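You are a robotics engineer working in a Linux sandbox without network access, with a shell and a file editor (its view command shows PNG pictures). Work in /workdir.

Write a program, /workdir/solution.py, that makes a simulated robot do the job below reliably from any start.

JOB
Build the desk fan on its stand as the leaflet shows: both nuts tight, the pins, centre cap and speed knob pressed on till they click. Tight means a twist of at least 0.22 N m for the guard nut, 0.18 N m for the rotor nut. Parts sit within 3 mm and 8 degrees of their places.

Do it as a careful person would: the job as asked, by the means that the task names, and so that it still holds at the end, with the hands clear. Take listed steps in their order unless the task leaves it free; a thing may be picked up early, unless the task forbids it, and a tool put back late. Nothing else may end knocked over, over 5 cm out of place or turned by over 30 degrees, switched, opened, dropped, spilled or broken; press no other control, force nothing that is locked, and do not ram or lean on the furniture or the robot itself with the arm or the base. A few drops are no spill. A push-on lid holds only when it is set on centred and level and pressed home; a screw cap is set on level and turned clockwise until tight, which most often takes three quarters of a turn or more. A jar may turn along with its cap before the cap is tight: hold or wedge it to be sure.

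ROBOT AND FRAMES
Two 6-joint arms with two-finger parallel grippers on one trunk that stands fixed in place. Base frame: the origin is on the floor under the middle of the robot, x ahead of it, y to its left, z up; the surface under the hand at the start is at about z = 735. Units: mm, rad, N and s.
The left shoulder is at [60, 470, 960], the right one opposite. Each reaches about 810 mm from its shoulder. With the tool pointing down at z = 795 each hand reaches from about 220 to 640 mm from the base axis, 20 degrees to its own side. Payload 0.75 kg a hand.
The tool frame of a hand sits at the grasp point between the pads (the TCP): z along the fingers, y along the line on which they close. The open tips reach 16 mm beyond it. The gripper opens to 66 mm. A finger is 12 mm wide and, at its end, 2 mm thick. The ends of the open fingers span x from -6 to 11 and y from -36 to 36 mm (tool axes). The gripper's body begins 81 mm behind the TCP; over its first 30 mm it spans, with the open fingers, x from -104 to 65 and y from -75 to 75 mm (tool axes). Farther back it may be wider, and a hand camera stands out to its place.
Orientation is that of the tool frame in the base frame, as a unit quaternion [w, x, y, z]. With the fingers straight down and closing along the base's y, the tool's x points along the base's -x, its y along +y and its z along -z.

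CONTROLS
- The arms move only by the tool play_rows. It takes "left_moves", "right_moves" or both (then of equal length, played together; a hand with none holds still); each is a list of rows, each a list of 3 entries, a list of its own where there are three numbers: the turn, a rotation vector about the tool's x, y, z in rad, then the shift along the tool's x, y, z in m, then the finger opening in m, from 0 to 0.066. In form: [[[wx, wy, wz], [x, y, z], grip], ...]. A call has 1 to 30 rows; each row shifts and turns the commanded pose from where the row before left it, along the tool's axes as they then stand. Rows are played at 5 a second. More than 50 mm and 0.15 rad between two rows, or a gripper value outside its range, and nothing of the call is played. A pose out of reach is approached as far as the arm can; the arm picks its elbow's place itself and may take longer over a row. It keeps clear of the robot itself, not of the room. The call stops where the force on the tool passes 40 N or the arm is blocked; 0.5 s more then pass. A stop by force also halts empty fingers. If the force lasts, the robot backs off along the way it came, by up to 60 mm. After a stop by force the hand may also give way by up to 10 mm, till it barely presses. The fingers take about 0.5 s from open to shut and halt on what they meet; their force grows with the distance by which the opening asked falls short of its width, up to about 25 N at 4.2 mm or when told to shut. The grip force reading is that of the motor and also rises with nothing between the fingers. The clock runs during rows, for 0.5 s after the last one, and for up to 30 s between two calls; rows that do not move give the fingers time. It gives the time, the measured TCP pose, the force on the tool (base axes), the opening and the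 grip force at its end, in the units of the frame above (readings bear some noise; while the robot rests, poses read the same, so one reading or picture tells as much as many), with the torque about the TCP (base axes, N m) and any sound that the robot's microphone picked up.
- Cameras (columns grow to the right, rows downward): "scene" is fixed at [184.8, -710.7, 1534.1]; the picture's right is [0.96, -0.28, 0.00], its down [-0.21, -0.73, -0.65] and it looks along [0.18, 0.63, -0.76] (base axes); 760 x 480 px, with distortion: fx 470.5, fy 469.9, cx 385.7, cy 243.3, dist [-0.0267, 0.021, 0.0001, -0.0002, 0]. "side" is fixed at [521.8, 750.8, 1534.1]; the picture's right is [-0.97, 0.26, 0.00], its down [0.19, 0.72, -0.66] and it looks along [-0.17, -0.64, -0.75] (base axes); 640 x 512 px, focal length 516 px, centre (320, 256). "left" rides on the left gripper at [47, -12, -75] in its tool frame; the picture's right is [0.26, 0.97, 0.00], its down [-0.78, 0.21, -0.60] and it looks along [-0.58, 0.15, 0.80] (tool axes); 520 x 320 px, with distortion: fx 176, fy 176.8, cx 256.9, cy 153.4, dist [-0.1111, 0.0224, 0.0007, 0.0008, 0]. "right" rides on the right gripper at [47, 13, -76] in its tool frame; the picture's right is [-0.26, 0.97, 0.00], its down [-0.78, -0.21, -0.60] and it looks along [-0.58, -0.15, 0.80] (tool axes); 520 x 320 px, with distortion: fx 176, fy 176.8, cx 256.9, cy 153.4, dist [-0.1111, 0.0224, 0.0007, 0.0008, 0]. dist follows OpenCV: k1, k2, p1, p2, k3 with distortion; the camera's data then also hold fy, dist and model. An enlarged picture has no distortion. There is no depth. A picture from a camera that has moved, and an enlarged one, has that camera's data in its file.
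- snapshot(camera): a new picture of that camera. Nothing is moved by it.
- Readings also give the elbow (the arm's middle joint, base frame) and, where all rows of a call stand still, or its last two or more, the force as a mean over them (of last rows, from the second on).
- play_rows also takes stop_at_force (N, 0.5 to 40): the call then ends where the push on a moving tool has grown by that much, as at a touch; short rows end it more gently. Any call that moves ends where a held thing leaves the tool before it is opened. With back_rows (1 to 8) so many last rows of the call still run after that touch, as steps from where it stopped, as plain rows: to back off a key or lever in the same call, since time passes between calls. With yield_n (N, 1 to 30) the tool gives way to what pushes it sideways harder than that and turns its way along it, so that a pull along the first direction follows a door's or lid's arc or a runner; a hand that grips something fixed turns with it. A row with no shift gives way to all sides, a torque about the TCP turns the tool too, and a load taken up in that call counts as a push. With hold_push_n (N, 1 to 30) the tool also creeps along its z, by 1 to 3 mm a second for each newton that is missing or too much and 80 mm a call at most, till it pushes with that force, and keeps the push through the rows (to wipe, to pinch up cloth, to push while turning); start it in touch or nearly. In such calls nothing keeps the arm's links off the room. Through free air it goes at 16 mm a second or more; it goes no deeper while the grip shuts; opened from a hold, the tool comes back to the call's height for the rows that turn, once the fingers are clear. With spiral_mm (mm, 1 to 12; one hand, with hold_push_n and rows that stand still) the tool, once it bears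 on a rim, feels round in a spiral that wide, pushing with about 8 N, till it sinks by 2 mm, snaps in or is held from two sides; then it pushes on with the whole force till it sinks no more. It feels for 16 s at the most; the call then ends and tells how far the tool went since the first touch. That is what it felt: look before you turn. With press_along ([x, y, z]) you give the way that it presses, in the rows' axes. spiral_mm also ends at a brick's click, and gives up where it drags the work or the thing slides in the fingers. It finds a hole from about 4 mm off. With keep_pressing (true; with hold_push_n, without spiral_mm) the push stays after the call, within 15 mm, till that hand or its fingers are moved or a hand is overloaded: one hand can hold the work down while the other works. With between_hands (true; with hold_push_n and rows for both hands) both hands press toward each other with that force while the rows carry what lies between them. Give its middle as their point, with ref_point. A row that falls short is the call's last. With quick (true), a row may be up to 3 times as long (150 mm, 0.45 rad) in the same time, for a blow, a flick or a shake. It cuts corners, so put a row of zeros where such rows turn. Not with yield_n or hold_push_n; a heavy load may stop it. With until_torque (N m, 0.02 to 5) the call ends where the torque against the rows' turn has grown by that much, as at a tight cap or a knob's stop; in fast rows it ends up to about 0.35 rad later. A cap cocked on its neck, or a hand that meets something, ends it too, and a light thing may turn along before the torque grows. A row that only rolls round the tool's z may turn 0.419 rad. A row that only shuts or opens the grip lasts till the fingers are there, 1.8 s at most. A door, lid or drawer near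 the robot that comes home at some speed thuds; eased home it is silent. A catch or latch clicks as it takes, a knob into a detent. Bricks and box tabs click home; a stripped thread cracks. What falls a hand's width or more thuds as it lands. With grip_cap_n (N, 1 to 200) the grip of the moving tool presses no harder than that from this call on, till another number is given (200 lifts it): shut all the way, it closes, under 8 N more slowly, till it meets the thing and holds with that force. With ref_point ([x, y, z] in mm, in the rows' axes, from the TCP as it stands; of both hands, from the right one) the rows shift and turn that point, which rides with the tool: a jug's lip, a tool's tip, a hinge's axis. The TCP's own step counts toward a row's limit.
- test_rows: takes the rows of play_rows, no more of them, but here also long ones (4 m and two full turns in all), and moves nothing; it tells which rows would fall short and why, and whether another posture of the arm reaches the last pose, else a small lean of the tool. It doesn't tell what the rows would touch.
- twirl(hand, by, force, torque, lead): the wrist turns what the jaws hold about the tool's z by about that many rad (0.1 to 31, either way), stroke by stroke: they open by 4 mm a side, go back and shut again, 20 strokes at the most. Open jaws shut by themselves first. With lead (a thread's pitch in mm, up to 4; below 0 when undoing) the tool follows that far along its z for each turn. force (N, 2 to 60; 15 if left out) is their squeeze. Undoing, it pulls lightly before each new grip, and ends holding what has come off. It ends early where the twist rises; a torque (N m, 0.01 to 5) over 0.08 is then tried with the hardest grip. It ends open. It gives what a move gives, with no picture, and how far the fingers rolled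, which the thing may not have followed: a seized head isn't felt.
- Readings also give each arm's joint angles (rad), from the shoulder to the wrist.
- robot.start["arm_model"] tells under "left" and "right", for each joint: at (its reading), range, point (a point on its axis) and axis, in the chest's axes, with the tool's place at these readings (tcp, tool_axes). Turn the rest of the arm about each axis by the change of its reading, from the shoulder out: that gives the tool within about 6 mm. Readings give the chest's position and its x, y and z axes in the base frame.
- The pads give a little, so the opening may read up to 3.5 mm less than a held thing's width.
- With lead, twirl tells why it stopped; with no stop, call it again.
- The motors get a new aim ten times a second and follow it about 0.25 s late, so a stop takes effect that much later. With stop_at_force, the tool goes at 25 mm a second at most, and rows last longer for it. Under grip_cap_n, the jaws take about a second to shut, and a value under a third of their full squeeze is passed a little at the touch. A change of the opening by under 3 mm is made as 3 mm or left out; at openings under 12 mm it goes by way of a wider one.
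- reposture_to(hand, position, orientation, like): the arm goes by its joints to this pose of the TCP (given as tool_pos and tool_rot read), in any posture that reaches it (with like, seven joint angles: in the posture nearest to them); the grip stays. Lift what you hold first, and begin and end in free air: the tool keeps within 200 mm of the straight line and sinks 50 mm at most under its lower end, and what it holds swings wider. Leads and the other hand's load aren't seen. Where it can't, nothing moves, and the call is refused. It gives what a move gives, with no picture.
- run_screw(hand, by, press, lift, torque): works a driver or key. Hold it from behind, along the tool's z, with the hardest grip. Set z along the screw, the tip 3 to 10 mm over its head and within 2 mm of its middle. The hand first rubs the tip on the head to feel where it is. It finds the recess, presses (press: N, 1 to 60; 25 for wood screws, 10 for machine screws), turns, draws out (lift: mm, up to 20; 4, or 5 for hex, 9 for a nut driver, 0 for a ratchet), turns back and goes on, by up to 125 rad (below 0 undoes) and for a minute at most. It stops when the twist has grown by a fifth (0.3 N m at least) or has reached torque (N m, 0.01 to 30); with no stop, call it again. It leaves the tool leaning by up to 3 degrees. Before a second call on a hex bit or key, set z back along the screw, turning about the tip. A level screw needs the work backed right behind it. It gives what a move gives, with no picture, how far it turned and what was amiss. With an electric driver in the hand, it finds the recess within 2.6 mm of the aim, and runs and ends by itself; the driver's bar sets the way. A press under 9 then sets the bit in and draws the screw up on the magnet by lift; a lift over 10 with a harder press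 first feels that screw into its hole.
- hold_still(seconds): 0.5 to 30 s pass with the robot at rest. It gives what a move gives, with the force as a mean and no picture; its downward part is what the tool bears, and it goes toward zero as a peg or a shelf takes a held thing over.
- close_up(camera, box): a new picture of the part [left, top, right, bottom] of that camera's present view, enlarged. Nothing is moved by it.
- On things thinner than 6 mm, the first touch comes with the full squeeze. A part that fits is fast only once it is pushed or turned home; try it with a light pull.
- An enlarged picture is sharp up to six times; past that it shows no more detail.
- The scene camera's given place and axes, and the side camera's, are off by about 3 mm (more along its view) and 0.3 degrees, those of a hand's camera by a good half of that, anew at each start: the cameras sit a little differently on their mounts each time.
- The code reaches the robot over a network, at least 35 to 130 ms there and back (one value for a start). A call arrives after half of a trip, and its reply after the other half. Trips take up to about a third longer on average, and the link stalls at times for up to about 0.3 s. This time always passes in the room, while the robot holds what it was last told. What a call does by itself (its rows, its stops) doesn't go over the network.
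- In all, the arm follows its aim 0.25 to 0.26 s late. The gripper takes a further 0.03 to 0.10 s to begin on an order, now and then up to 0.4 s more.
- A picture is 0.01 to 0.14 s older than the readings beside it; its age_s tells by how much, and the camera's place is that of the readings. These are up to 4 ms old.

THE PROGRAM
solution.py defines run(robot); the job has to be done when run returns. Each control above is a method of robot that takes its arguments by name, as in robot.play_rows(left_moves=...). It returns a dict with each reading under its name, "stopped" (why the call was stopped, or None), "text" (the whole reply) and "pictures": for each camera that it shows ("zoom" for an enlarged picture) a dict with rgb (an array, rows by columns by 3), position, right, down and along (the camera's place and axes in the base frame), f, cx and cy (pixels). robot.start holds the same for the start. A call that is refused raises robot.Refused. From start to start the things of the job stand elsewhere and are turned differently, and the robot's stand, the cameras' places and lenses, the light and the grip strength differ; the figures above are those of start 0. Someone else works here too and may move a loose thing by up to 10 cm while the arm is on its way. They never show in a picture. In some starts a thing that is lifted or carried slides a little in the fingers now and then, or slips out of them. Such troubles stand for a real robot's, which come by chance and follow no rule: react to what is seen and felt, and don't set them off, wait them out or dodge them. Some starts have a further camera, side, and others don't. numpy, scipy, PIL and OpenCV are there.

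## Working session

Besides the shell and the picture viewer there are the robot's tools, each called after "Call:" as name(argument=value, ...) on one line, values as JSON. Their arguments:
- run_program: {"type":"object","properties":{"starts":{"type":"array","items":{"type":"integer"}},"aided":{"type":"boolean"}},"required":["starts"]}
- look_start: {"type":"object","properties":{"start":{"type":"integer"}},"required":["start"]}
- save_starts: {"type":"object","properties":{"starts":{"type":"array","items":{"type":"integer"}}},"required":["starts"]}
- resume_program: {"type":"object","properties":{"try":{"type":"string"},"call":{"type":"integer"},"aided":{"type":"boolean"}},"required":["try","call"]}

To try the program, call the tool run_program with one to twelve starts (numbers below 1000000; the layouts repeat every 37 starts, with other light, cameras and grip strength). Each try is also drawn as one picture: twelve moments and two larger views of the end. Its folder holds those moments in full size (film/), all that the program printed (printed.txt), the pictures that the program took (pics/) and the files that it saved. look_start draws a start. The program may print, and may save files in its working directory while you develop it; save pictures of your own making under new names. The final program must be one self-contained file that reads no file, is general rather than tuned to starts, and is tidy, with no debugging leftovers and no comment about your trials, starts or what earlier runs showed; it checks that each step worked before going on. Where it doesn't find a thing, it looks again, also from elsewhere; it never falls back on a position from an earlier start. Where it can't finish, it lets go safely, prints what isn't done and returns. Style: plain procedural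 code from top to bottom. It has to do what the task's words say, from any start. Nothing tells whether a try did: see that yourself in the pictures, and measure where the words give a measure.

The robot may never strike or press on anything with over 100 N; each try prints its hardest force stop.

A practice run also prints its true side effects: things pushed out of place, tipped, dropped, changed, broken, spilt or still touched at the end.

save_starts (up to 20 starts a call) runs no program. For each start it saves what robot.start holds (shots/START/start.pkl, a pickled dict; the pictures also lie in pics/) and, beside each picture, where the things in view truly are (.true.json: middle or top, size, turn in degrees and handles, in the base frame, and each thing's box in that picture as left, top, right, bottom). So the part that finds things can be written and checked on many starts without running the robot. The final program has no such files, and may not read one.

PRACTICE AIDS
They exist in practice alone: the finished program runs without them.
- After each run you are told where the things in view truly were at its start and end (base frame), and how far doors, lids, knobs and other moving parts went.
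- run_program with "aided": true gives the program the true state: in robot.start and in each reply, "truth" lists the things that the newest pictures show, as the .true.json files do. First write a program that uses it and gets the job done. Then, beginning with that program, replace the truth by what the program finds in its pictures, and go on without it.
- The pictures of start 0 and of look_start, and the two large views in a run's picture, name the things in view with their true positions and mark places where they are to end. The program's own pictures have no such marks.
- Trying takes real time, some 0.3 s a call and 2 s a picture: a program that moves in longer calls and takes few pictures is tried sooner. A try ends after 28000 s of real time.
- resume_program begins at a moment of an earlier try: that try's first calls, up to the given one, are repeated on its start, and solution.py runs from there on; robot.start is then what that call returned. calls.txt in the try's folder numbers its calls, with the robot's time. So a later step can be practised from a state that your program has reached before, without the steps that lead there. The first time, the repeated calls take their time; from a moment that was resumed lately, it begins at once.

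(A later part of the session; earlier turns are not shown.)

```bash
cd /workdir && cat dev/src/00_head.py dev/src/10_geometry.py dev/src/20_shapes.py dev/src/25_parts.py
```

```text
"""Builds the desk fan as its leaflet shows."""
import itertools
from types import SimpleNamespace

import cv2
import numpy as np
from numpy.linalg import norm
from scipy.linalg import block_diag
from scipy.spatial import ConvexHull
from scipy.spatial.transform import Rotation

PI, DEG = np.pi, np.pi / 180
EDGE_NOISE = 1.0  # px
JOB = SimpleNamespace(robot=None, cov=np.zeros((0, 0)), table=735.0, edge=150.0, ground=None, walls=[], planned=[],
                      clicks=0, tried=[])
ARMS = {}  # each hand's readings and what it was last told
CAMERAS = {}  # each camera's whole view
NODES = {}  # all that has a pose: the hands, the cameras and the parts


class Trouble(Exception):
    """A step did not go as planned."""


# ---------------------------------------------------------------- poses (4 x 4, mm)

def rot(vector):
    return cv2.Rodrigues(np.array(vector, float))[0]


def rotvec(R):
    return Rotation.from_matrix(R[:3, :3]).as_rotvec()


def frame(p=(0, 0, 0), R=np.eye(3)):
    T = np.zeros((*np.shape(p)[:-1], 4, 4))
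    T[..., :3, :3], T[..., :3, 3], T[..., 3, 3] = R, p, 1
    return T


def about_z(a):
    c, s, o = np.cos(a), np.sin(a), np.zeros_like(a)
    return np.array([[c, s, o], [-s, c, o], [o, o, o + 1]]).T


def about_y(a):
    return np.array([[np.cos(a), 0, np.sin(a)], [0, 1, 0], [-np.sin(a), 0, np.cos(a)]])


def upright(x=0.0, y=0.0, z=0.0, yaw=0.0):
    return frame((x, y, z), about_z(yaw))


def inv(T):
    return frame(-T[:3, :3].T @ T[:3, 3], T[:3, :3].T)


def apply(T, points):
    return np.asarray(points, float) @ T[:3, :3].T + T[:3, 3]


def moved(T, shift):
    return frame(T[:3, 3] + shift, T[:3, :3])


def nudged(T, step):
    """T shifted by step[:3] and turned about its own origin by step[3:], both in the outer axes."""
    return frame(T[:3, 3] + step[:3], rot(step[3:]) @ T[:3, :3])


def gap(A, B):
    """The step that nudges A to B."""
    return np.r_[B[:3, 3] - A[:3, 3], rotvec(B[:3, :3] @ A[:3, :3].T)]


def unit(v):
    return v / np.maximum(norm(v, axis=-1, keepdims=True), 1e-9)


def wrap(angle, period=2 * PI):
    return (angle + period / 2) % period - period / 2


def yaw_of(T):
    return np.arctan2(T[1, 0] - T[0, 1], T[0, 0] + T[1, 1])


def lean_of(T):
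    return np.arccos(np.clip(T[2, 2], -1, 1))


def spread(mm, deg):
    """The covariance of a pose from its standard deviations along and about the outer axes."""
    return np.diag(np.r_[np.ones(3) * mm, np.ones(3) * deg * DEG] ** 2)


def lever(arm):
    """How a nudge of one pose nudges another that rides at the end of the vector arm."""
    A = np.eye(6)
    A[:3, 3:] = np.cross(np.eye(3), arm).T
    return A


def carried(cov, arm):
    return lever(arm) @ cov @ lever(arm).T


def turned(cov, R):
    return block_diag(R, R) @ cov @ block_diag(R, R).T


# ---------------------------------------------------------------- shapes: edges to look for, solids that hide them

def new_shape():
    return {"edges": np.zeros((0, 7)), "tubes": np.zeros((0, 10)), "blocks": []}


def circle(r, z, n=48, x=0.0, y=0.0):
    a = np.arange(n) * 2 * PI / n
    return np.c_[x + r * np.cos(a), y + r * np.sin(a), np.full(n, float(z))]


def rectangle(x0, x1, y0, y1, z):
    return np.array([[x0, y0, z], [x1, y0, z], [x1, y1, z], [x0, y1, z]], float)


def add_edges(shape, a, b, weight=1.0):
    a, b = np.atleast_2d(a), np.atleast_2d(b)
    shape["edges"] = np.r_[shape["edges"], np.c_[a, b, np.full(len(a), weight)]]


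def add_loop(shape, points, weight=1.0):
    add_edges(shape, points, np.roll(points, -1, 0), weight)


def add_tube(shape, a, b, r, r_end=None, bore=0.0, weight=1.0):
    """A round solid from a to b; its outline is found anew for each viewpoint."""
    shape["tubes"] = np.r_[shape["tubes"], [[*a, *b, r, r if r_end is None else r_end, bore, weight]]]


def add_disc(shape, z0, z1, r, bore=0.0, x=0.0, y=0.0, weight=1.0, rims=(1.0, 1.0)):
    add_tube(shape, (x, y, z0), (x, y, z1), r, bore=bore, weight=weight)
    for z, w in zip((z0, z1), rims):
        for radius in (r, bore):
            if w * radius > 0:
                add_loop(shape, circle(radius, z, 96 if r > 40 else 40, x, y), w * weight)


def add_block(shape, outline, rise, weights=(1.0, 1.0, 1.0)):
    """A convex prism; the weights are those of its foot, side and top edges."""
    top = outline + rise
    for w, a, b in zip(weights, (outline, outline, top), (np.roll(outline, -1, 0), top, np.roll(top, -1, 0))):
        if w > 0:
            add_edges(shape, a, b, w)
    up = unit(np.cross(outline - outline.mean(0), np.roll(outline, -1, 0) - outline).sum(0))
    normals = np.r_[unit(np.cross(np.roll(outline, -1, 0) - outline, rise)), [up, up]]
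    on_face = np.r_[outline, [outline[0], top[0]]]
    normals *= np.sign(((on_face - (outline + top).mean(0) / 2) * normals).sum(1))[:, None]
    shape["blocks"].append(np.c_[normals, (normals * on_face).sum(1)])


def joined(*placed):
    """One shape from pairs of a shape and its pose."""
    whole = new_shape()
    for shape, T in placed:
        for key in ("edges", "tubes"):
            rows = shape[key]
            whole[key] = np.r_[whole[key], np.c_[apply(T, rows[:, :3]), apply(T, rows[:, 3:6]), rows[:, 6:]]]
        for planes in shape["blocks"]:
            normals = planes[:, :3] @ T[:3, :3].T
            whole["blocks"].append(np.c_[normals, planes[:, 3] + normals @ T[:3, 3]])
    return whole


def repeated(shape, n, first=0.0):
    return joined(*[(shape, upright(yaw=first + k * 2 * PI / n)) for k in range(n)])


def outline_from(shape, eye):
    """The shape's edges together with the outlines of its tubes and of its rounded body as seen from eye."""
    t = shape["tubes"]
    axis = unit(t[:, 3:6] - t[:, :3])
    out = eye - t[:, :3]
    ahead = (out * axis).sum(1, keepdims=True)
    out = out - ahead * axis
    r_at_eye = t[:, 6:7] + (t[:, 7:8] - t[:, 6:7]) * ahead / norm(t[:, 3:6] - t[:, :3], axis=1, keepdims=True)
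    cos = r_at_eye / np.maximum(norm(out, axis=1, keepdims=True), 1e-6)
    weight = t[:, 9:10] * (abs(cos) < 1)
    sides = []
    for sign in (-1, 1):
        n = cos * unit(out) + sign * np.sqrt(np.maximum(1 - cos ** 2, 0)) * np.cross(axis, unit(out))
        sides.append(np.c_[t[:, :3] + n * t[:, 6:7], t[:, 3:6] + n * t[:, 7:8], weight])
    if "body" in shape:
        sight = shape["body"] - eye
        flat = sight @ np.linalg.svd(sight, full_matrices=False)[2].T
        rim = shape["body"][ConvexHull(flat[:, 1:] / flat[:, :1]).vertices]
        sides.append(np.c_[rim, np.roll(rim, -1, 0), np.ones(len(rim))])
    return np.concatenate([shape["edges"]] + sides)


def hidden(shape, points, eye, grow=-0.2):
    """Which points the shape's solids, grown by so many mm, hide from eye."""
    ray = eye - points
    out = np.zeros(len(points), bool)
    with np.errstate(all="ignore"):
        for planes in shape["blocks"]:
            rate = ray @ planes[:, :3].T
            t = (planes[:, 3] + grow - points @ planes[:, :3].T) / rate
            out |= np.where(rate < 0, t, 0).max(1, initial=0) < np.where(rate >= 0, t, 1).min(1, initial=1)
        t = shape["tubes"]
        axis, length = unit(t[:, 3:6] - t[:, :3]), norm(t[:, 3:6] - t[:, :3], axis=1)
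        along, rate = points @ axis.T - (t[:, :3] * axis).sum(1), ray @ axis.T
        ends = (-grow - along) / rate, (length + grow - along) / rate
        a = (ray ** 2).sum(1)[:, None] - rate ** 2
        b = ((points * ray).sum(1)[:, None] - ray @ t[:, :3].T - along * rate) / a
        c = (points ** 2).sum(1)[:, None] - 2 * points @ t[:, :3].T + (t[:, :3] ** 2).sum(1) - along ** 2
        half = np.sqrt(b ** 2 - (c - (t[:, 6:8].min(1) + grow) ** 2) / a)
        enter = np.maximum(np.maximum(np.minimum(*ends), -b - half), 0)
        leave = np.minimum(np.minimum(np.maximum(*ends), -b + half), 1)
        half = np.sqrt(b ** 2 - (c - (t[:, 8] - grow) ** 2) / a)
        through = (t[:, 8] > 0) & (enter > -b - half) & (leave < -b + half)
    return out | ((enter < leave) & ~through).any(1)


# ---------------------------------------------------------------- the parts (mm; z is the fan's axis, 0 at the foot)

def stand_shape():
    stand, vent, post = new_shape(), new_shape(), new_shape()
    arc = circle(34.1, 0, 16)
    corners = ((33.6, 30.6), (-33.6, 30.6), (-33.6, -100.6), (33.6, -100.6))
    foot = np.array([arc[(4 * k + i) % 16] + (x, y, 0) for k, (x, y) in enumerate(corners) for i in range(5)])
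    add_block(stand, foot, (0, 0, 17.2), (0.5, 0, 1))
    add_disc(stand, 60, 93.7, 37.85, rims=(0, 1))
    add_block(stand, rectangle(-17.7, 17.7, -17.7, 17.7, 94.4), (0, 0, 3.3), (2, 2, 2))
    add_disc(stand, 97.7, 109.5, 16, rims=(0, 1), weight=2)
    add_disc(stand, 109.5, 118.7, 5.95, rims=(0, 0), weight=2)
    add_block(stand, rectangle(-4.2, 4.2, -4.2, 4.2, 118.7), (0, 0, 17.7), (1, 2, 1))
    add_disc(stand, 136.4, 166, 3.95, rims=(0, 0), weight=2)
    add_loop(stand, circle(3, 167, 24), 2)
    add_disc(stand, 19.2, 28.2, 2.95, y=-112.1, weight=3)
    add_loop(vent, rectangle(-1.55, 1.55, 71.5, 84.5, 38.2)[:, [2, 0, 1]])
    add_block(post, rectangle(40.7, 50.8, -13, 13, 19.2), (0, 0, 49.6), (0, 0.4, 0.4))
    add_loop(post, circle(9.3, 51.6, 24)[:, [2, 0, 1]] + (0, 0, 54.5))
    return joined((stand, np.eye(4)), (repeated(vent, 18, 10 * DEG), np.eye(4)), (repeated(post, 2), np.eye(4)))


def guard_shape(centre, wire, lug_foot, lug_top):
    """The centre piece with 24 wires, each bent once, and four lugs."""
    spoke, lug = new_shape(), new_shape()
    for a, b in zip(wire, wire[1:]):
        add_tube(spoke, (a[0], 0, a[1]), (b[0], 0, b[1]), 1.06, weight=0.3)
    add_block(lug, rectangle(91, 109.55, -8.1, 8.1, lug_foot), (0, 0, lug_top - lug_foot - 1), (0, 0, 0))
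    foot, top = (rectangle(91, 109.55, -8.1, 8.1, z) for z in (lug_foot, lug_top))
    add_edges(lug, np.r_[foot[:3], top[:3], foot[1:3]], np.r_[foot[1:], top[1:], top[1:3]], 3)
    for half, z in ((3.8, lug_top), (2.82, lug_top - 1)):
        add_loop(lug, rectangle(100 - half, 100 + half, -half, half, z), 2)
    return joined((centre, np.eye(4)), (repeated(spoke, 24, 7.5 * DEG), np.eye(4)),
                  (repeated(lug, 4, PI / 4), np.eye(4)))


def rear_guard_shape():
    shape = new_shape()
    add_disc(shape, 30.5, 44.5, 91.05, 86.9)
    add_tube(shape, (0, 0, 0), (0, 0, 3.5), 36.05, bore=23)
    add_loop(shape, circle(36.05, 3.5))
    add_loop(shape, rectangle(-18.5, 18.5, -18.5, 18.5, 3.5), 3)
    return guard_shape(shape, ((36, 2.55), (77.8, 9.55), (88.4, 30.5)), 36.5, 44.5)


def front_guard_shape():
    shape = new_shape()
    add_disc(shape, 5, 17, 91.05, 86.9)
    add_disc(shape, 0.2, 5, 86, 83.4, rims=(0.5, 0), weight=0.5)
    add_loop(shape, circle(83.4, 5, 96), 0.5)
    add_disc(shape, 44.7, 60.5, 21.9, rims=(0.5, 1), weight=2)
    add_disc(shape, 60.5, 66.7, 4.85, weight=2)
    return guard_shape(shape, ((21.9, 47.9), (75.6, 38.2), (88.4, 17)), 5, 11)


def round_shape(r, height, bore=0.0, shoulder=1.0):
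    shape = new_shape()
    add_disc(shape, 0, height, r, bore, rims=(1, shoulder))
    return shape


def turned_shape(*profile):
    """A convex body of revolution from rings (radius, height, weight); a ring of weight 0 shows only in the outline."""
    shape = new_shape()
    shape["body"] = np.concatenate([circle(r, z) for r, z, _ in profile])
    for r, z, weight in profile:
        add_loop(shape, circle(r, z), weight)
    for (r0, z0, _), (r1, z1, _) in zip(profile, profile[1:]):
        add_tube(shape, (0, 0, z0), (0, 0, z1), r0, r1, weight=0)
    return shape


def cover_shape():
    shape = round_shape(26.05, 15)
    add_loop(shape, circle(4.4, 15, 24), 2)
    return shape


def hub_shape():
    shape, slot = round_shape(26.05, 18, shoulder=0), new_shape()
    add_loop(shape, rectangle(-4.35, 4.35, -4.35, 4.35, 18), 2)
    half = np.array([[13.5, 6, 18], [20.5, 6, 18], [20.5, 2.4, 18], [25.95, 2.4, 18], [25.95, 2.4, 3.9]])
    line = np.r_[half[::-1] * (1, -1, 1), half]
    add_loop(slot, line, 1.5)
    rim = circle(26.05, 18, 68)[1:17]
    add_edges(slot, rim[:-1], rim[1:], 1.5)
    return joined((shape, np.eye(4)), (repeated(slot, 4), np.eye(4)))


def blade_shape():
    """The root stands at the origin and the paddle points along x."""
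    shape, paddle = new_shape(), new_shape()
    add_block(shape, rectangle(-3.2, 3.2, -5.55, 5.55, 0), (0, 0, 25.9), (2, 2, 2))
    add_block(shape, rectangle(3.2, 27.7, -1.77, 1.77, 0), (0, 0, 12.8), (0.5, 0.5, 1))
    outline = [(19.1, -17.5), (20.9, -19.9), (43.6, -27.4), (50.8, -25.8), (56.5, -19.7), (60.9, -12.4), (59.6, 6.8),
               (57.2, 11.9), (52.1, 15.5), (39.1, 17.4), (20.5, 7.3), (19.1, 5.2)]
    add_block(paddle, np.c_[outline, np.full(12, -0.56)], (0, 0, 1.12), (1, 0, 1))
    return joined((shape, np.eye(4)), (paddle, frame((0, 0, 11.1), rot((21.4 * DEG, 0, 0)))))


def pin_shape():
    """The origin is under the head and the shank points down."""
    shape = round_shape(6.45, 11.6)
    add_disc(shape, -11, 0, 2.15, rims=(0, 0))
    add_tube(shape, (0, 0, -13.5), (0, 0, -11), 0.95, 2.15)
    add_loop(shape, circle(0.95, -13.5, 12))
    return shape


def rack_shape():
    shape = new_shape()
    add_block(shape, rectangle(-68, 68, -17.9, 17.9, 0), (0, 0, 18.5), (1e-3, 0, 0.5))
    shape["body"] = shape["edges"][:, :3]
    for x in (-51, -17, 17, 51):
        add_loop(shape, circle(2.8, 18.5, 16, x), 3)
    return shape


SHAPES = {
    "stand": stand_shape(), "knob": turned_shape((13.1, 0, 0), (13.1, 13, 0), (12.6, 14.4, 0), (11.2, 15, 0)),
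    "rear guard": rear_guard_shape(), "guard nut": round_shape(25.05, 12, 16.45), "spacer": round_shape(10, 10, 6.45),
    "hub": hub_shape(), "blade": blade_shape(), "cover": cover_shape(),
    "rotor nut": turned_shape((14.05, 0, 0), (14.05, 15.5, 0.3), (8, 19.7, 0), (2, 21, 0)),
    "front guard": front_guard_shape(), "pin": pin_shape(), "rack": rack_shape(),
    "cap": turned_shape((19, 0, 0), (19, 7.5, 0), (17.5, 10.3, 0.5))}
ROUND = ("knob", "guard nut", "spacer", "cover", "rotor nut", "pin", "cap")
CLICKING = ("knob", "pin", "cap")
TIGHT = {"guard nut": 0.22, "rotor nut": 0.18}  # N m
```

```bash
cd /workdir && cat dev/src/30_fitting.py dev/src/40_kinematics.py dev/src/45_belief.py
```

```text
# ---------------------------------------------------------------- fitting a shape's edges to pictures

def view_of(picture, pose=None):
    """A picture with its camera's pose (x right, y down, z along the view)."""
    if pose is None:
        axes = np.array([picture["right"], picture["down"], picture["along"]], float).T
        pose = frame(picture["position"], Rotation.from_matrix(axes).as_matrix())
    return {"rgb": picture["rgb"], "pose": pose, "f": picture["f"], "dist": picture.get("dist"),
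            "centre": np.array([picture["cx"], picture["cy"]]) - 0.5, "size": np.array(picture["rgb"].shape[1::-1])}


def project(view, points):
    c = apply(inv(view["pose"]), points)
    xy = c[..., :2] / np.maximum(c[..., 2:], 5.0)
    if view["dist"] is not None:
        r2 = np.minimum((xy ** 2).sum(-1, keepdims=True), 4.0)
        xy = xy * (1 + view["dist"][0] * r2 + view["dist"][1] * r2 ** 2)
    return xy * view["f"] + view["centre"]


def in_view(view, uv, border=3):
    return ((uv > border) & (uv < view["size"] - 1 - border)).all(-1)


def rays(view, uv):
    xy = (np.asarray(uv, float) - view["centre"]) / view["f"]
    return np.concatenate([xy, np.ones_like(xy[..., :1])], -1) @ view["pose"][:3, :3].T


def on_level(view, uv, z):
    eye, d = view["pose"][:3, 3], rays(view, uv)
    return eye + d * (z - eye[2]) / d[..., 2:]


def gradients(view):
    """Colour gradients relative to the brightness around them, and the strength that mere grain reaches."""
    if "gx" not in view:
        image = cv2.GaussianBlur(view["rgb"].astype(np.float32), (0, 0), 0.9)
        level = 32 * (cv2.blur(cv2.blur(image, (15, 15)), (15, 15)).mean(2, keepdims=True) + 40)
        view["gx"] = cv2.Scharr(image, -1, 1, 0) / level
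        view["gy"] = cv2.Scharr(image, -1, 0, 1) / level
        strength = norm(view["gx"][::3, ::3], axis=2)
        view["grain"] = max(float(np.percentile(np.r_[strength[strength > 1e-6], 0], 40)), 0.003)
    return view["gx"], view["gy"], view["grain"]


def edge_distances(view):
    """For each of eight directions, every pixel's distance to the nearest edge of about that direction."""
    if "distance" not in view:
        gx, gy, grain = gradients(view)
        xx, yy, xy = (gx * gx).sum(2), (gy * gy).sum(2), (gx * gy).sum(2)
        angle = 0.5 * np.arctan2(2 * xy, xx - yy)
        strength = np.minimum(np.sqrt(xx + yy) / grain, 300) * 100
        edges = cv2.Canny((strength * np.cos(angle)).astype(np.int16), (strength * np.sin(angle)).astype(np.int16),
                          330, 600, L2gradient=True) > 0
        view["distance"] = np.array([
            cv2.distanceTransform(np.uint8(~(edges & (abs(wrap(angle - k * PI / 8, PI)) < 0.36))), cv2.DIST_L2, 3)
            for k in range(8)])
    return view["distance"]


def sample(shape, X, view, screen=None, spacing=5.0, most=700):
    """Points on the shape's visible edges: place and direction in the shape's frame, and weight."""
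    eye = apply(inv(X), view["pose"][:3, 3])
    edges = outline_from(shape, eye)
    a, b = project(view, apply(X, edges[:, :3])), project(view, apply(X, edges[:, 3:6]))
    near = ((np.maximum(a, b) > 0) & (np.minimum(a, b) < view["size"])).all(1) & (edges[:, 6] > 0)
    length = np.minimum(norm(a - b, axis=1), 800) * near * np.sqrt(edges[:, 6])
    total = np.cumsum(length)
    marks = np.arange(spacing / 2, total[-1], max(spacing, total[-1] / (3 * most)))
    index = np.searchsorted(total, marks)
    share = (1 - (total[index] - marks) / length[index])[:, None]
    points = edges[index, :3] * (1 - share) + edges[index, 3:6] * share
    outer = apply(X, points)
    keep = np.flatnonzero(in_view(view, project(view, outer)) & (apply(inv(view["pose"]), outer)[:, 2] > 20))
    keep = keep[~hidden(shape, points[keep], eye)]
    if screen is not None:
        keep = keep[~hidden(screen, outer[keep], view["pose"][:3, 3], 0.3)]
    keep = keep[np.linspace(0, len(keep) - 1, min(most, len(keep))).astype(int)]
    index = index[keep]
    return {"P": points[keep], "D": unit(edges[index, 3:6] - edges[index, :3]), "w": np.sqrt(edges[index, 6]),
            "index": index, "share": share[keep]}


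def imaged(marks, X, view):
    """Where the sampled points fall in the picture, their edges' normals, and how a nudge of X moves them."""
    points = apply(X, marks["P"])
    c = apply(inv(view["pose"]), points)
    depth = np.maximum(c[:, 2], 5.0)
    A = (np.eye(2, 3) - (c[:, :2] / depth[:, None])[:, :, None] * [0, 0, 1]) @ view["pose"][:3, :3].T
    A *= (view["f"] / depth)[:, None, None]
    tangent = unit(np.einsum("nij,nj->ni", A, marks["D"] @ X[:3, :3].T))
    J = np.concatenate([A, np.cross((points - X[:3, 3])[:, None], A)], 2)
    return c[:, :2] / depth[:, None] * view["f"] + view["centre"], tangent[:, ::-1] * [1, -1], J


def nearest_edges(view, uv, normal, reach):
    """The offset of the likeliest edge along each normal, and how clear it is (0 to 1)."""
    gx, gy, grain = gradients(view)
    d = np.arange(-reach - 1, reach + 1.01, 0.5)
    slope = 0
    for aside in (-1.5, 0, 1.5):
        at = np.float32(uv[:, None] + d[:, None] * normal[:, None] + aside * (normal[:, ::-1] * [1, -1])[:, None])
        slope = slope + sum(cv2.remap(g, at, None, cv2.INTER_LINEAR) * normal[:, k, None, None]
                            for k, g in enumerate((gx, gy))) / 3
    g = cv2.GaussianBlur(norm(slope, axis=2), (3, 1), 0)
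    before, here, after = g[:, :-2], g[:, 1:-1], g[:, 2:]
    clear = here ** 3 / (here ** 3 + (3.5 * grain) ** 3) * ((here >= before) & (here > after))
    k = (clear * here ** 0.3 * np.exp(-(d[1:-1] / reach) ** 2 * 1.5)).argmax(1)
    n = np.arange(len(uv))
    bend = np.minimum(before[n, k] - 2 * here[n, k] + after[n, k], -1e-9)
    return d[1:-1][k] + np.clip(0.25 * (before[n, k] - after[n, k]) / bend, -0.5, 0.5), clear[n, k]


def search(shape, X, cov, views, screen=None, tries=1500):
    """The pose near X, within cov, whose edges lie closest to edges in the pictures."""
    random = np.random.default_rng(0)
    seen = [(view, sample(shape, X, view, screen, 4.0, 260 // len(views))) for view in views]
    seen = [(view, marks) for view, marks in seen if len(marks["w"]) > 3]
    if not seen:
        return X
    root = np.linalg.cholesky(cov + 1e-12 * np.eye(6))
    best, cloud = np.zeros(6), np.eye(6)
    for turn in range(6):
        z = best + random.standard_normal((tries * (3 if turn == 0 else 1), 6)) @ np.linalg.cholesky(cloud).T
        z[0] = best
        Y = nudged(X, root @ best)
        score, weight = 0, 0
        for view, marks in seen:
            uv, normal, J = imaged(marks, Y, view)
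            shift = np.float32(J @ root).reshape(-1, 6) @ np.float32(z - best).T
            blur = np.clip(0.22 * np.sqrt((shift[:, :100] ** 2).mean()), 1.3, 9.0)
            u = np.clip(np.float32(uv[:, :1] + 0.5) + shift[0::2], 0, view["size"][0] - 1).astype(np.int32)
            v = np.clip(np.float32(uv[:, 1:] + 0.5) + shift[1::2], 0, view["size"][1] - 1).astype(np.int32)
            way = np.round(np.arctan2(normal[:, 1], normal[:, 0]) * 8 / PI).astype(int) % 8
            distance = edge_distances(view)[way[:, None], v, u]
            score = score + marks["w"] @ (1 / (1 + (distance / blur) ** 2))
            weight += marks["w"].sum()
        order = np.argsort(0.002 * (z ** 2).sum(1) - score / weight)
        best = z[order[0]]
        away = z[order[:40]] - best
        cloud = 0.6 * away.T @ away / 40 + 0.04 * cloud
    return nudged(X, root @ best)


def refine(shape, X, prior, cov, views, screen=None, reaches=(5, 4, 3, 2.5, 2.5, 2.5)):
    """Least squares on the edge offsets. Gives the pose, what the pictures tell about it, and the share of the
    edges that was found."""
    stiffness = np.linalg.inv(cov + 1e-12 * np.eye(6))
    for turn, reach in enumerate(reaches):
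        if turn in (0, 3):
            seen = [(view, sample(shape, X, view, screen)) for view in views]
        H, pull, found, count = np.zeros((6, 6)), np.zeros(6), 0.0, 0.0
        for view, marks in seen:
            if len(marks["w"]):
                uv, normal, J = imaged(marks, X, view)
                J = np.einsum("ni,nij->nj", normal, J)
                offset, clear = nearest_edges(view, uv, normal, reach)
                w = marks["w"] * clear / (1 + (offset / (0.3 * reach)) ** 2) ** 2
                H += (J.T * w) @ J / EDGE_NOISE ** 2
                pull += (J.T * w) @ offset / EDGE_NOISE ** 2
                found += marks["w"] @ (clear * (abs(offset) < 1.3))
                count += marks["w"].sum()
        pull += H @ gap(prior, X)
        step = np.linalg.solve(H + stiffness, pull)
        X = nudged(prior, step)
    return {"pose": X, "info": H, "pull": pull, "match": found / max(count, 10.0), "count": count,
            "surprise": step @ stiffness @ step}


def fit(shape, X, cov, views, screen=None):
    """The better of the fits begun at X and at what a wide search finds."""
    fits = [refine(shape, Y, X, cov, views, screen) for Y in (X, search(shape, X, cov, views, screen))]
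    return max(fits, key=lambda f: f["match"])


# ---------------------------------------------------------------- the arms' geometry

HANDS = ("left", "right")
SIDE = {"left": 1, "right": -1}
SHOULDER = {hand: np.array([60.0, 470.0 * SIDE[hand], 960.0]) for hand in HANDS}
UPPER_ARM, ELBOW_SET, FOREARM, WRIST_TO_TCP = 305.94, np.arctan2(60, 300), 300.0, 200.0
TIP = np.array([3.0, 0.0, 15.0])  # where the fingers pinch, in the tool's frame
NAIL = np.array([7.0, 0.0, 16.0])  # the corner of the shut fingertips
LOWEST = np.array([-3.02, -1.78, 0.28, -3.02, 0.23, -3.02])
HIGHEST = np.array([3.02, 1.19, 3.02, 3.02, 2.12, 3.02])
SAG = np.array([0, -11, 3, 0, -2.5, 0]) / 1000  # a joint's aim less its reading, in the middle of its play
STIFFNESS = np.array([70, 250, 300, 20, 100, 5])  # N m / rad


def play_at(q):
    """How far each joint's aim may stray before friction lets it move; the shoulder's grows with its load."""
    reach = UPPER_ARM * np.sin(q[1] + ELBOW_SET) + FOREARM * np.sin(q[1] + q[2])
    return np.array([2, 1.7 + 0.026 * abs(reach), 6.4, 3, 3.6, 1.8]) / 1000


def linkage(hand, q):
    """The tool's pose, and a point on each joint's axis with the axis' direction."""
    s = -SIDE[hand]
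    base = about_z(s * q[0])
    fore = base @ about_y(q[1] + q[2])
    rolled = fore @ about_z(s * q[3])
    R = rolled @ about_y(q[4]) @ about_z(s * q[5])
    elbow = SHOULDER[hand] + UPPER_ARM * (base @ about_y(q[1] + ELBOW_SET))[:, 2]
    wrist = elbow + FOREARM * fore[:, 2]
    points = np.array([SHOULDER[hand], SHOULDER[hand], elbow, wrist, wrist, wrist])
    axes = np.array([s * base[:, 2], base[:, 1], base[:, 1], s * fore[:, 2], rolled[:, 1], s * R[:, 2]])
    return frame(wrist + WRIST_TO_TCP * R[:, 2], R), points, axes


def tool_at(hand, q):
    return linkage(hand, q)[0]


def jacobian(hand, q, point=None):
    """How each joint nudges a pose at point (the TCP if left out) that rides with the tool."""
    T, points, axes = linkage(hand, q)
    return np.r_[np.cross(axes, (T[:3, 3] if point is None else point) - points).T, axes.T]


def joints_for(hand, T):
    """The joint angles that put the tool at T, or at each of many poses; NaN where the arm is too short."""
    s = -SIDE[hand]
    x, y, z = np.moveaxis(T[..., :3, 3] - WRIST_TO_TCP * T[..., :3, 2] - SHOULDER[hand], -1, 0)
    cos = (x * x + y * y + z * z - UPPER_ARM ** 2 - FOREARM ** 2) / (2 * UPPER_ARM * FOREARM)
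    bend, turn = np.arccos(np.where(abs(cos) <= 1, cos, np.nan)), np.arctan2(y, x)
    lean = np.arctan2(np.hypot(x, y), z) - np.arctan2(FOREARM * np.sin(bend), UPPER_ARM + FOREARM * cos)
    pitch = lean + bend
    along = np.stack([np.sin(pitch) * np.cos(turn), np.sin(pitch) * np.sin(turn), np.cos(pitch)], -1)
    across = np.stack([-np.sin(turn), np.cos(turn), 0 * turn], -1)
    M = np.stack([np.cross(across, along), across, along], -2) @ T[..., :3, :3]
    return np.stack([s * turn, lean - ELBOW_SET, bend + ELBOW_SET, s * np.arctan2(M[..., 1, 2], M[..., 0, 2]),
                     np.arccos(np.clip(M[..., 2, 2], -1, 1)), s * np.arctan2(M[..., 2, 1], -M[..., 2, 0])], -1)


def pointing(p, yaw=0.0, tilt=0.0):
    """A tool pose with the fingers down; at yaw 0 they close along y, and tilt swings them toward +x."""
    return frame(p, about_z(yaw) @ about_y(PI - tilt))


def read_pose(reply, hand):
    w, x, y, z = reply[hand + "_tool_rot"]
    return frame(reply[hand + "_tool_pos"], Rotation.from_quat([x, y, z, w]).as_matrix())


def read_joints(reply, hand):
    return np.delete(np.array(reply[hand + "_joint angles"], float), 2)


def row_between(A, B, opening):
    step = inv(A) @ B
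    return [rotvec(step).tolist(), (step[:3, 3] / 1000).tolist(), float(np.clip(opening, 0, 66)) / 1000]


def finger_corners(opening, side):
    sections = ((16, -1.2, 8.4, -0.2, 2), (-20, -13.4, 15.8, 2.9, 16), (-42, -27, 26, 4.5, 24), (-81, -27, 26, 5, 24))
    return np.array([(x, side * (opening / 2 + y), z) for z, x0, x1, y0, y1 in sections
                     for x in (x0, x1) for y in (y0, y1)])


def finger_shape(opening):
    """The fingers as their own camera sees them: two solids, and the outline of their tips."""
    shape = new_shape()
    for side in (-1, 1):
        planes = np.unique(ConvexHull(finger_corners(opening, side)).equations.round(6), axis=0)
        shape["blocks"].append(planes * [1, 1, 1, -1])
        line = np.array([(15.76, 15.7, -20), (8.38, 0.22, 16.16), (-1.13, -0.3, 14.73), (-15.07, 3.44, -25)])
        line = (line + (0, opening / 2, 0)) * (1, side, 1)
        add_edges(shape, line[:-1], line[1:])
    return shape


# ---------------------------------------------------------------- where everything is: one Kalman filter
# Each node has a pose in its parent's frame (None is the room). A hand hangs on its arm's six unknown joint
# offsets, a hand camera and a held part on the hand, and a mounted part on the stand.

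SLACK = spread(0.8, 0.2)  # what the joint offsets leave unexplained
SLACK_FADES = 0.7  # rad of joint travel


def add_node(name, parent, pose, cov, **more):
    NODES[name] = {"parent": parent, "pose": pose, "slot": slice(len(JOB.cov), len(JOB.cov) + 6), **more}
    JOB.cov = block_diag(JOB.cov, cov)


def put_node(name, parent, pose, cov):
    """Forgets what was known of the node and begins anew."""
    node = NODES[name]
    node.update(parent=parent, pose=pose)
    JOB.cov[node["slot"]], JOB.cov[:, node["slot"]] = 0, 0
    JOB.cov[node["slot"], node["slot"]] = cov


def located(name):
    """A node's pose in the room, and how the filter's state nudges it."""
    if name is None:
        return np.eye(4), np.zeros((6, len(JOB.cov)))
    node = NODES[name]
    outer, A = located(node["parent"])
    if "hand" in node:
        q = ARMS[node["hand"]]["q"] + node["pose"]
        A[:, node["slot"]] = jacobian(node["hand"], q)
        return tool_at(node["hand"], q), A
    X = outer @ node["pose"]
    A = lever(X[:3, 3] - outer[:3, 3]) @ A
    A[:, node["slot"]] += block_diag(outer[:3, :3], outer[:3, :3])
    return X, A


def where(name):
    return located(name)[0]


def relative(name, other):
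    """A node's pose in the room, and how the state nudges it against the other node."""
    (X, A), (Y, B) = located(name), located(other)
    return X, A - lever(X[:3, 3] - Y[:3, 3]) @ B


def learn(A, info, pull):
    """Takes in a measurement of the nudge A @ state, given as its information and information times value."""
    gain = JOB.cov @ A.T @ np.linalg.inv(np.eye(6) + info @ A @ JOB.cov @ A.T)
    step = gain @ pull
    JOB.cov = JOB.cov - gain @ info @ A @ JOB.cov
    JOB.cov = (JOB.cov + JOB.cov.T) / 2
    for node in NODES.values():
        part = step[node["slot"]]
        node["pose"] = node["pose"] + part if "hand" in node else nudged(node["pose"], part)


def pin_down(name, other, pose, cov):
    """Takes in that a node stands at pose in the other's frame, within cov in that frame's axes."""
    (X, A), Y = relative(name, other), where(other)
    info = np.linalg.inv(turned(cov, Y[:3, :3]))
    learn(A, info, info @ gap(X, Y @ pose))


def hang(name, parent):
    """From now on the node rides with this parent."""
    (X, A), Y, slot = relative(name, parent), where(parent), NODES[name]["slot"]
    F = np.eye(len(JOB.cov))
    F[slot] = block_diag(Y[:3, :3].T, Y[:3, :3].T) @ A
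    JOB.cov = F @ JOB.cov @ F.T
    NODES[name].update(parent=parent, pose=inv(Y) @ X)


def loosen(name, cov):
    """The node may have moved by cov, in its parent's axes."""
    JOB.cov[NODES[name]["slot"], NODES[name]["slot"]] += cov


def take_readings(reply):
    JOB.clicks += any(line.startswith("heard") and "snap" in line for line in reply["text"].split("\n"))
    for hand, arm in ARMS.items():
        q, rough = joints_for(hand, read_pose(reply, hand)), read_joints(reply, hand)
        q = q if abs(q - rough).max() < 0.05 else rough
        keep, node = np.exp(-norm((q - arm["q"]) * [1, 1, 1, 1, 1, 0.5]) / SLACK_FADES), NODES[hand]
        node["pose"] = nudged(np.eye(4), keep * gap(np.eye(4), node["pose"]))
        JOB.cov[node["slot"]] *= keep
        JOB.cov[:, node["slot"]] *= keep
        loosen(hand, (1 - keep ** 2) * SLACK)
        arm.update(q=q, width=reply[hand + "_grip_width"], force=np.array(reply[hand + "_force"]),
                   twist=read_pose(reply, hand)[:3, 2] @ reply[hand + "_torque"])


def begin(robot):
    JOB.robot = robot
    for hand in HANDS:
        T = read_pose(robot.start, hand)
        q = joints_for(hand, T)
        ARMS[hand] = {"q": q, "aim": q + SAG, "side": np.zeros(6), "opening": 66.0}
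        at_tips = jacobian(hand, joints_for(hand, pointing((400, 150 * SIDE[hand], JOB.table + 100))))[:3] / 6
        offsets = np.linalg.inv(np.diag((np.array([2, 2, 2.5, 3, 3, 3]) * DEG) ** -2) + at_tips.T @ at_tips)
        add_node(hand + " arm", None, np.zeros(6), offsets, hand=hand)
        add_node(hand, hand + " arm", np.eye(4), SLACK)
    for name, picture in robot.start["pictures"].items():
        CAMERAS[name] = view_of(picture)
        if name in HANDS:
            mount = inv(read_pose(robot.start, name)) @ CAMERAS[name]["pose"]
            add_node(name + " camera", name, mount, spread(1.8, 0.2))
        else:
            add_node(name + " camera", None, CAMERAS[name]["pose"], spread(4, 0.3))
    take_readings(robot.start)
```

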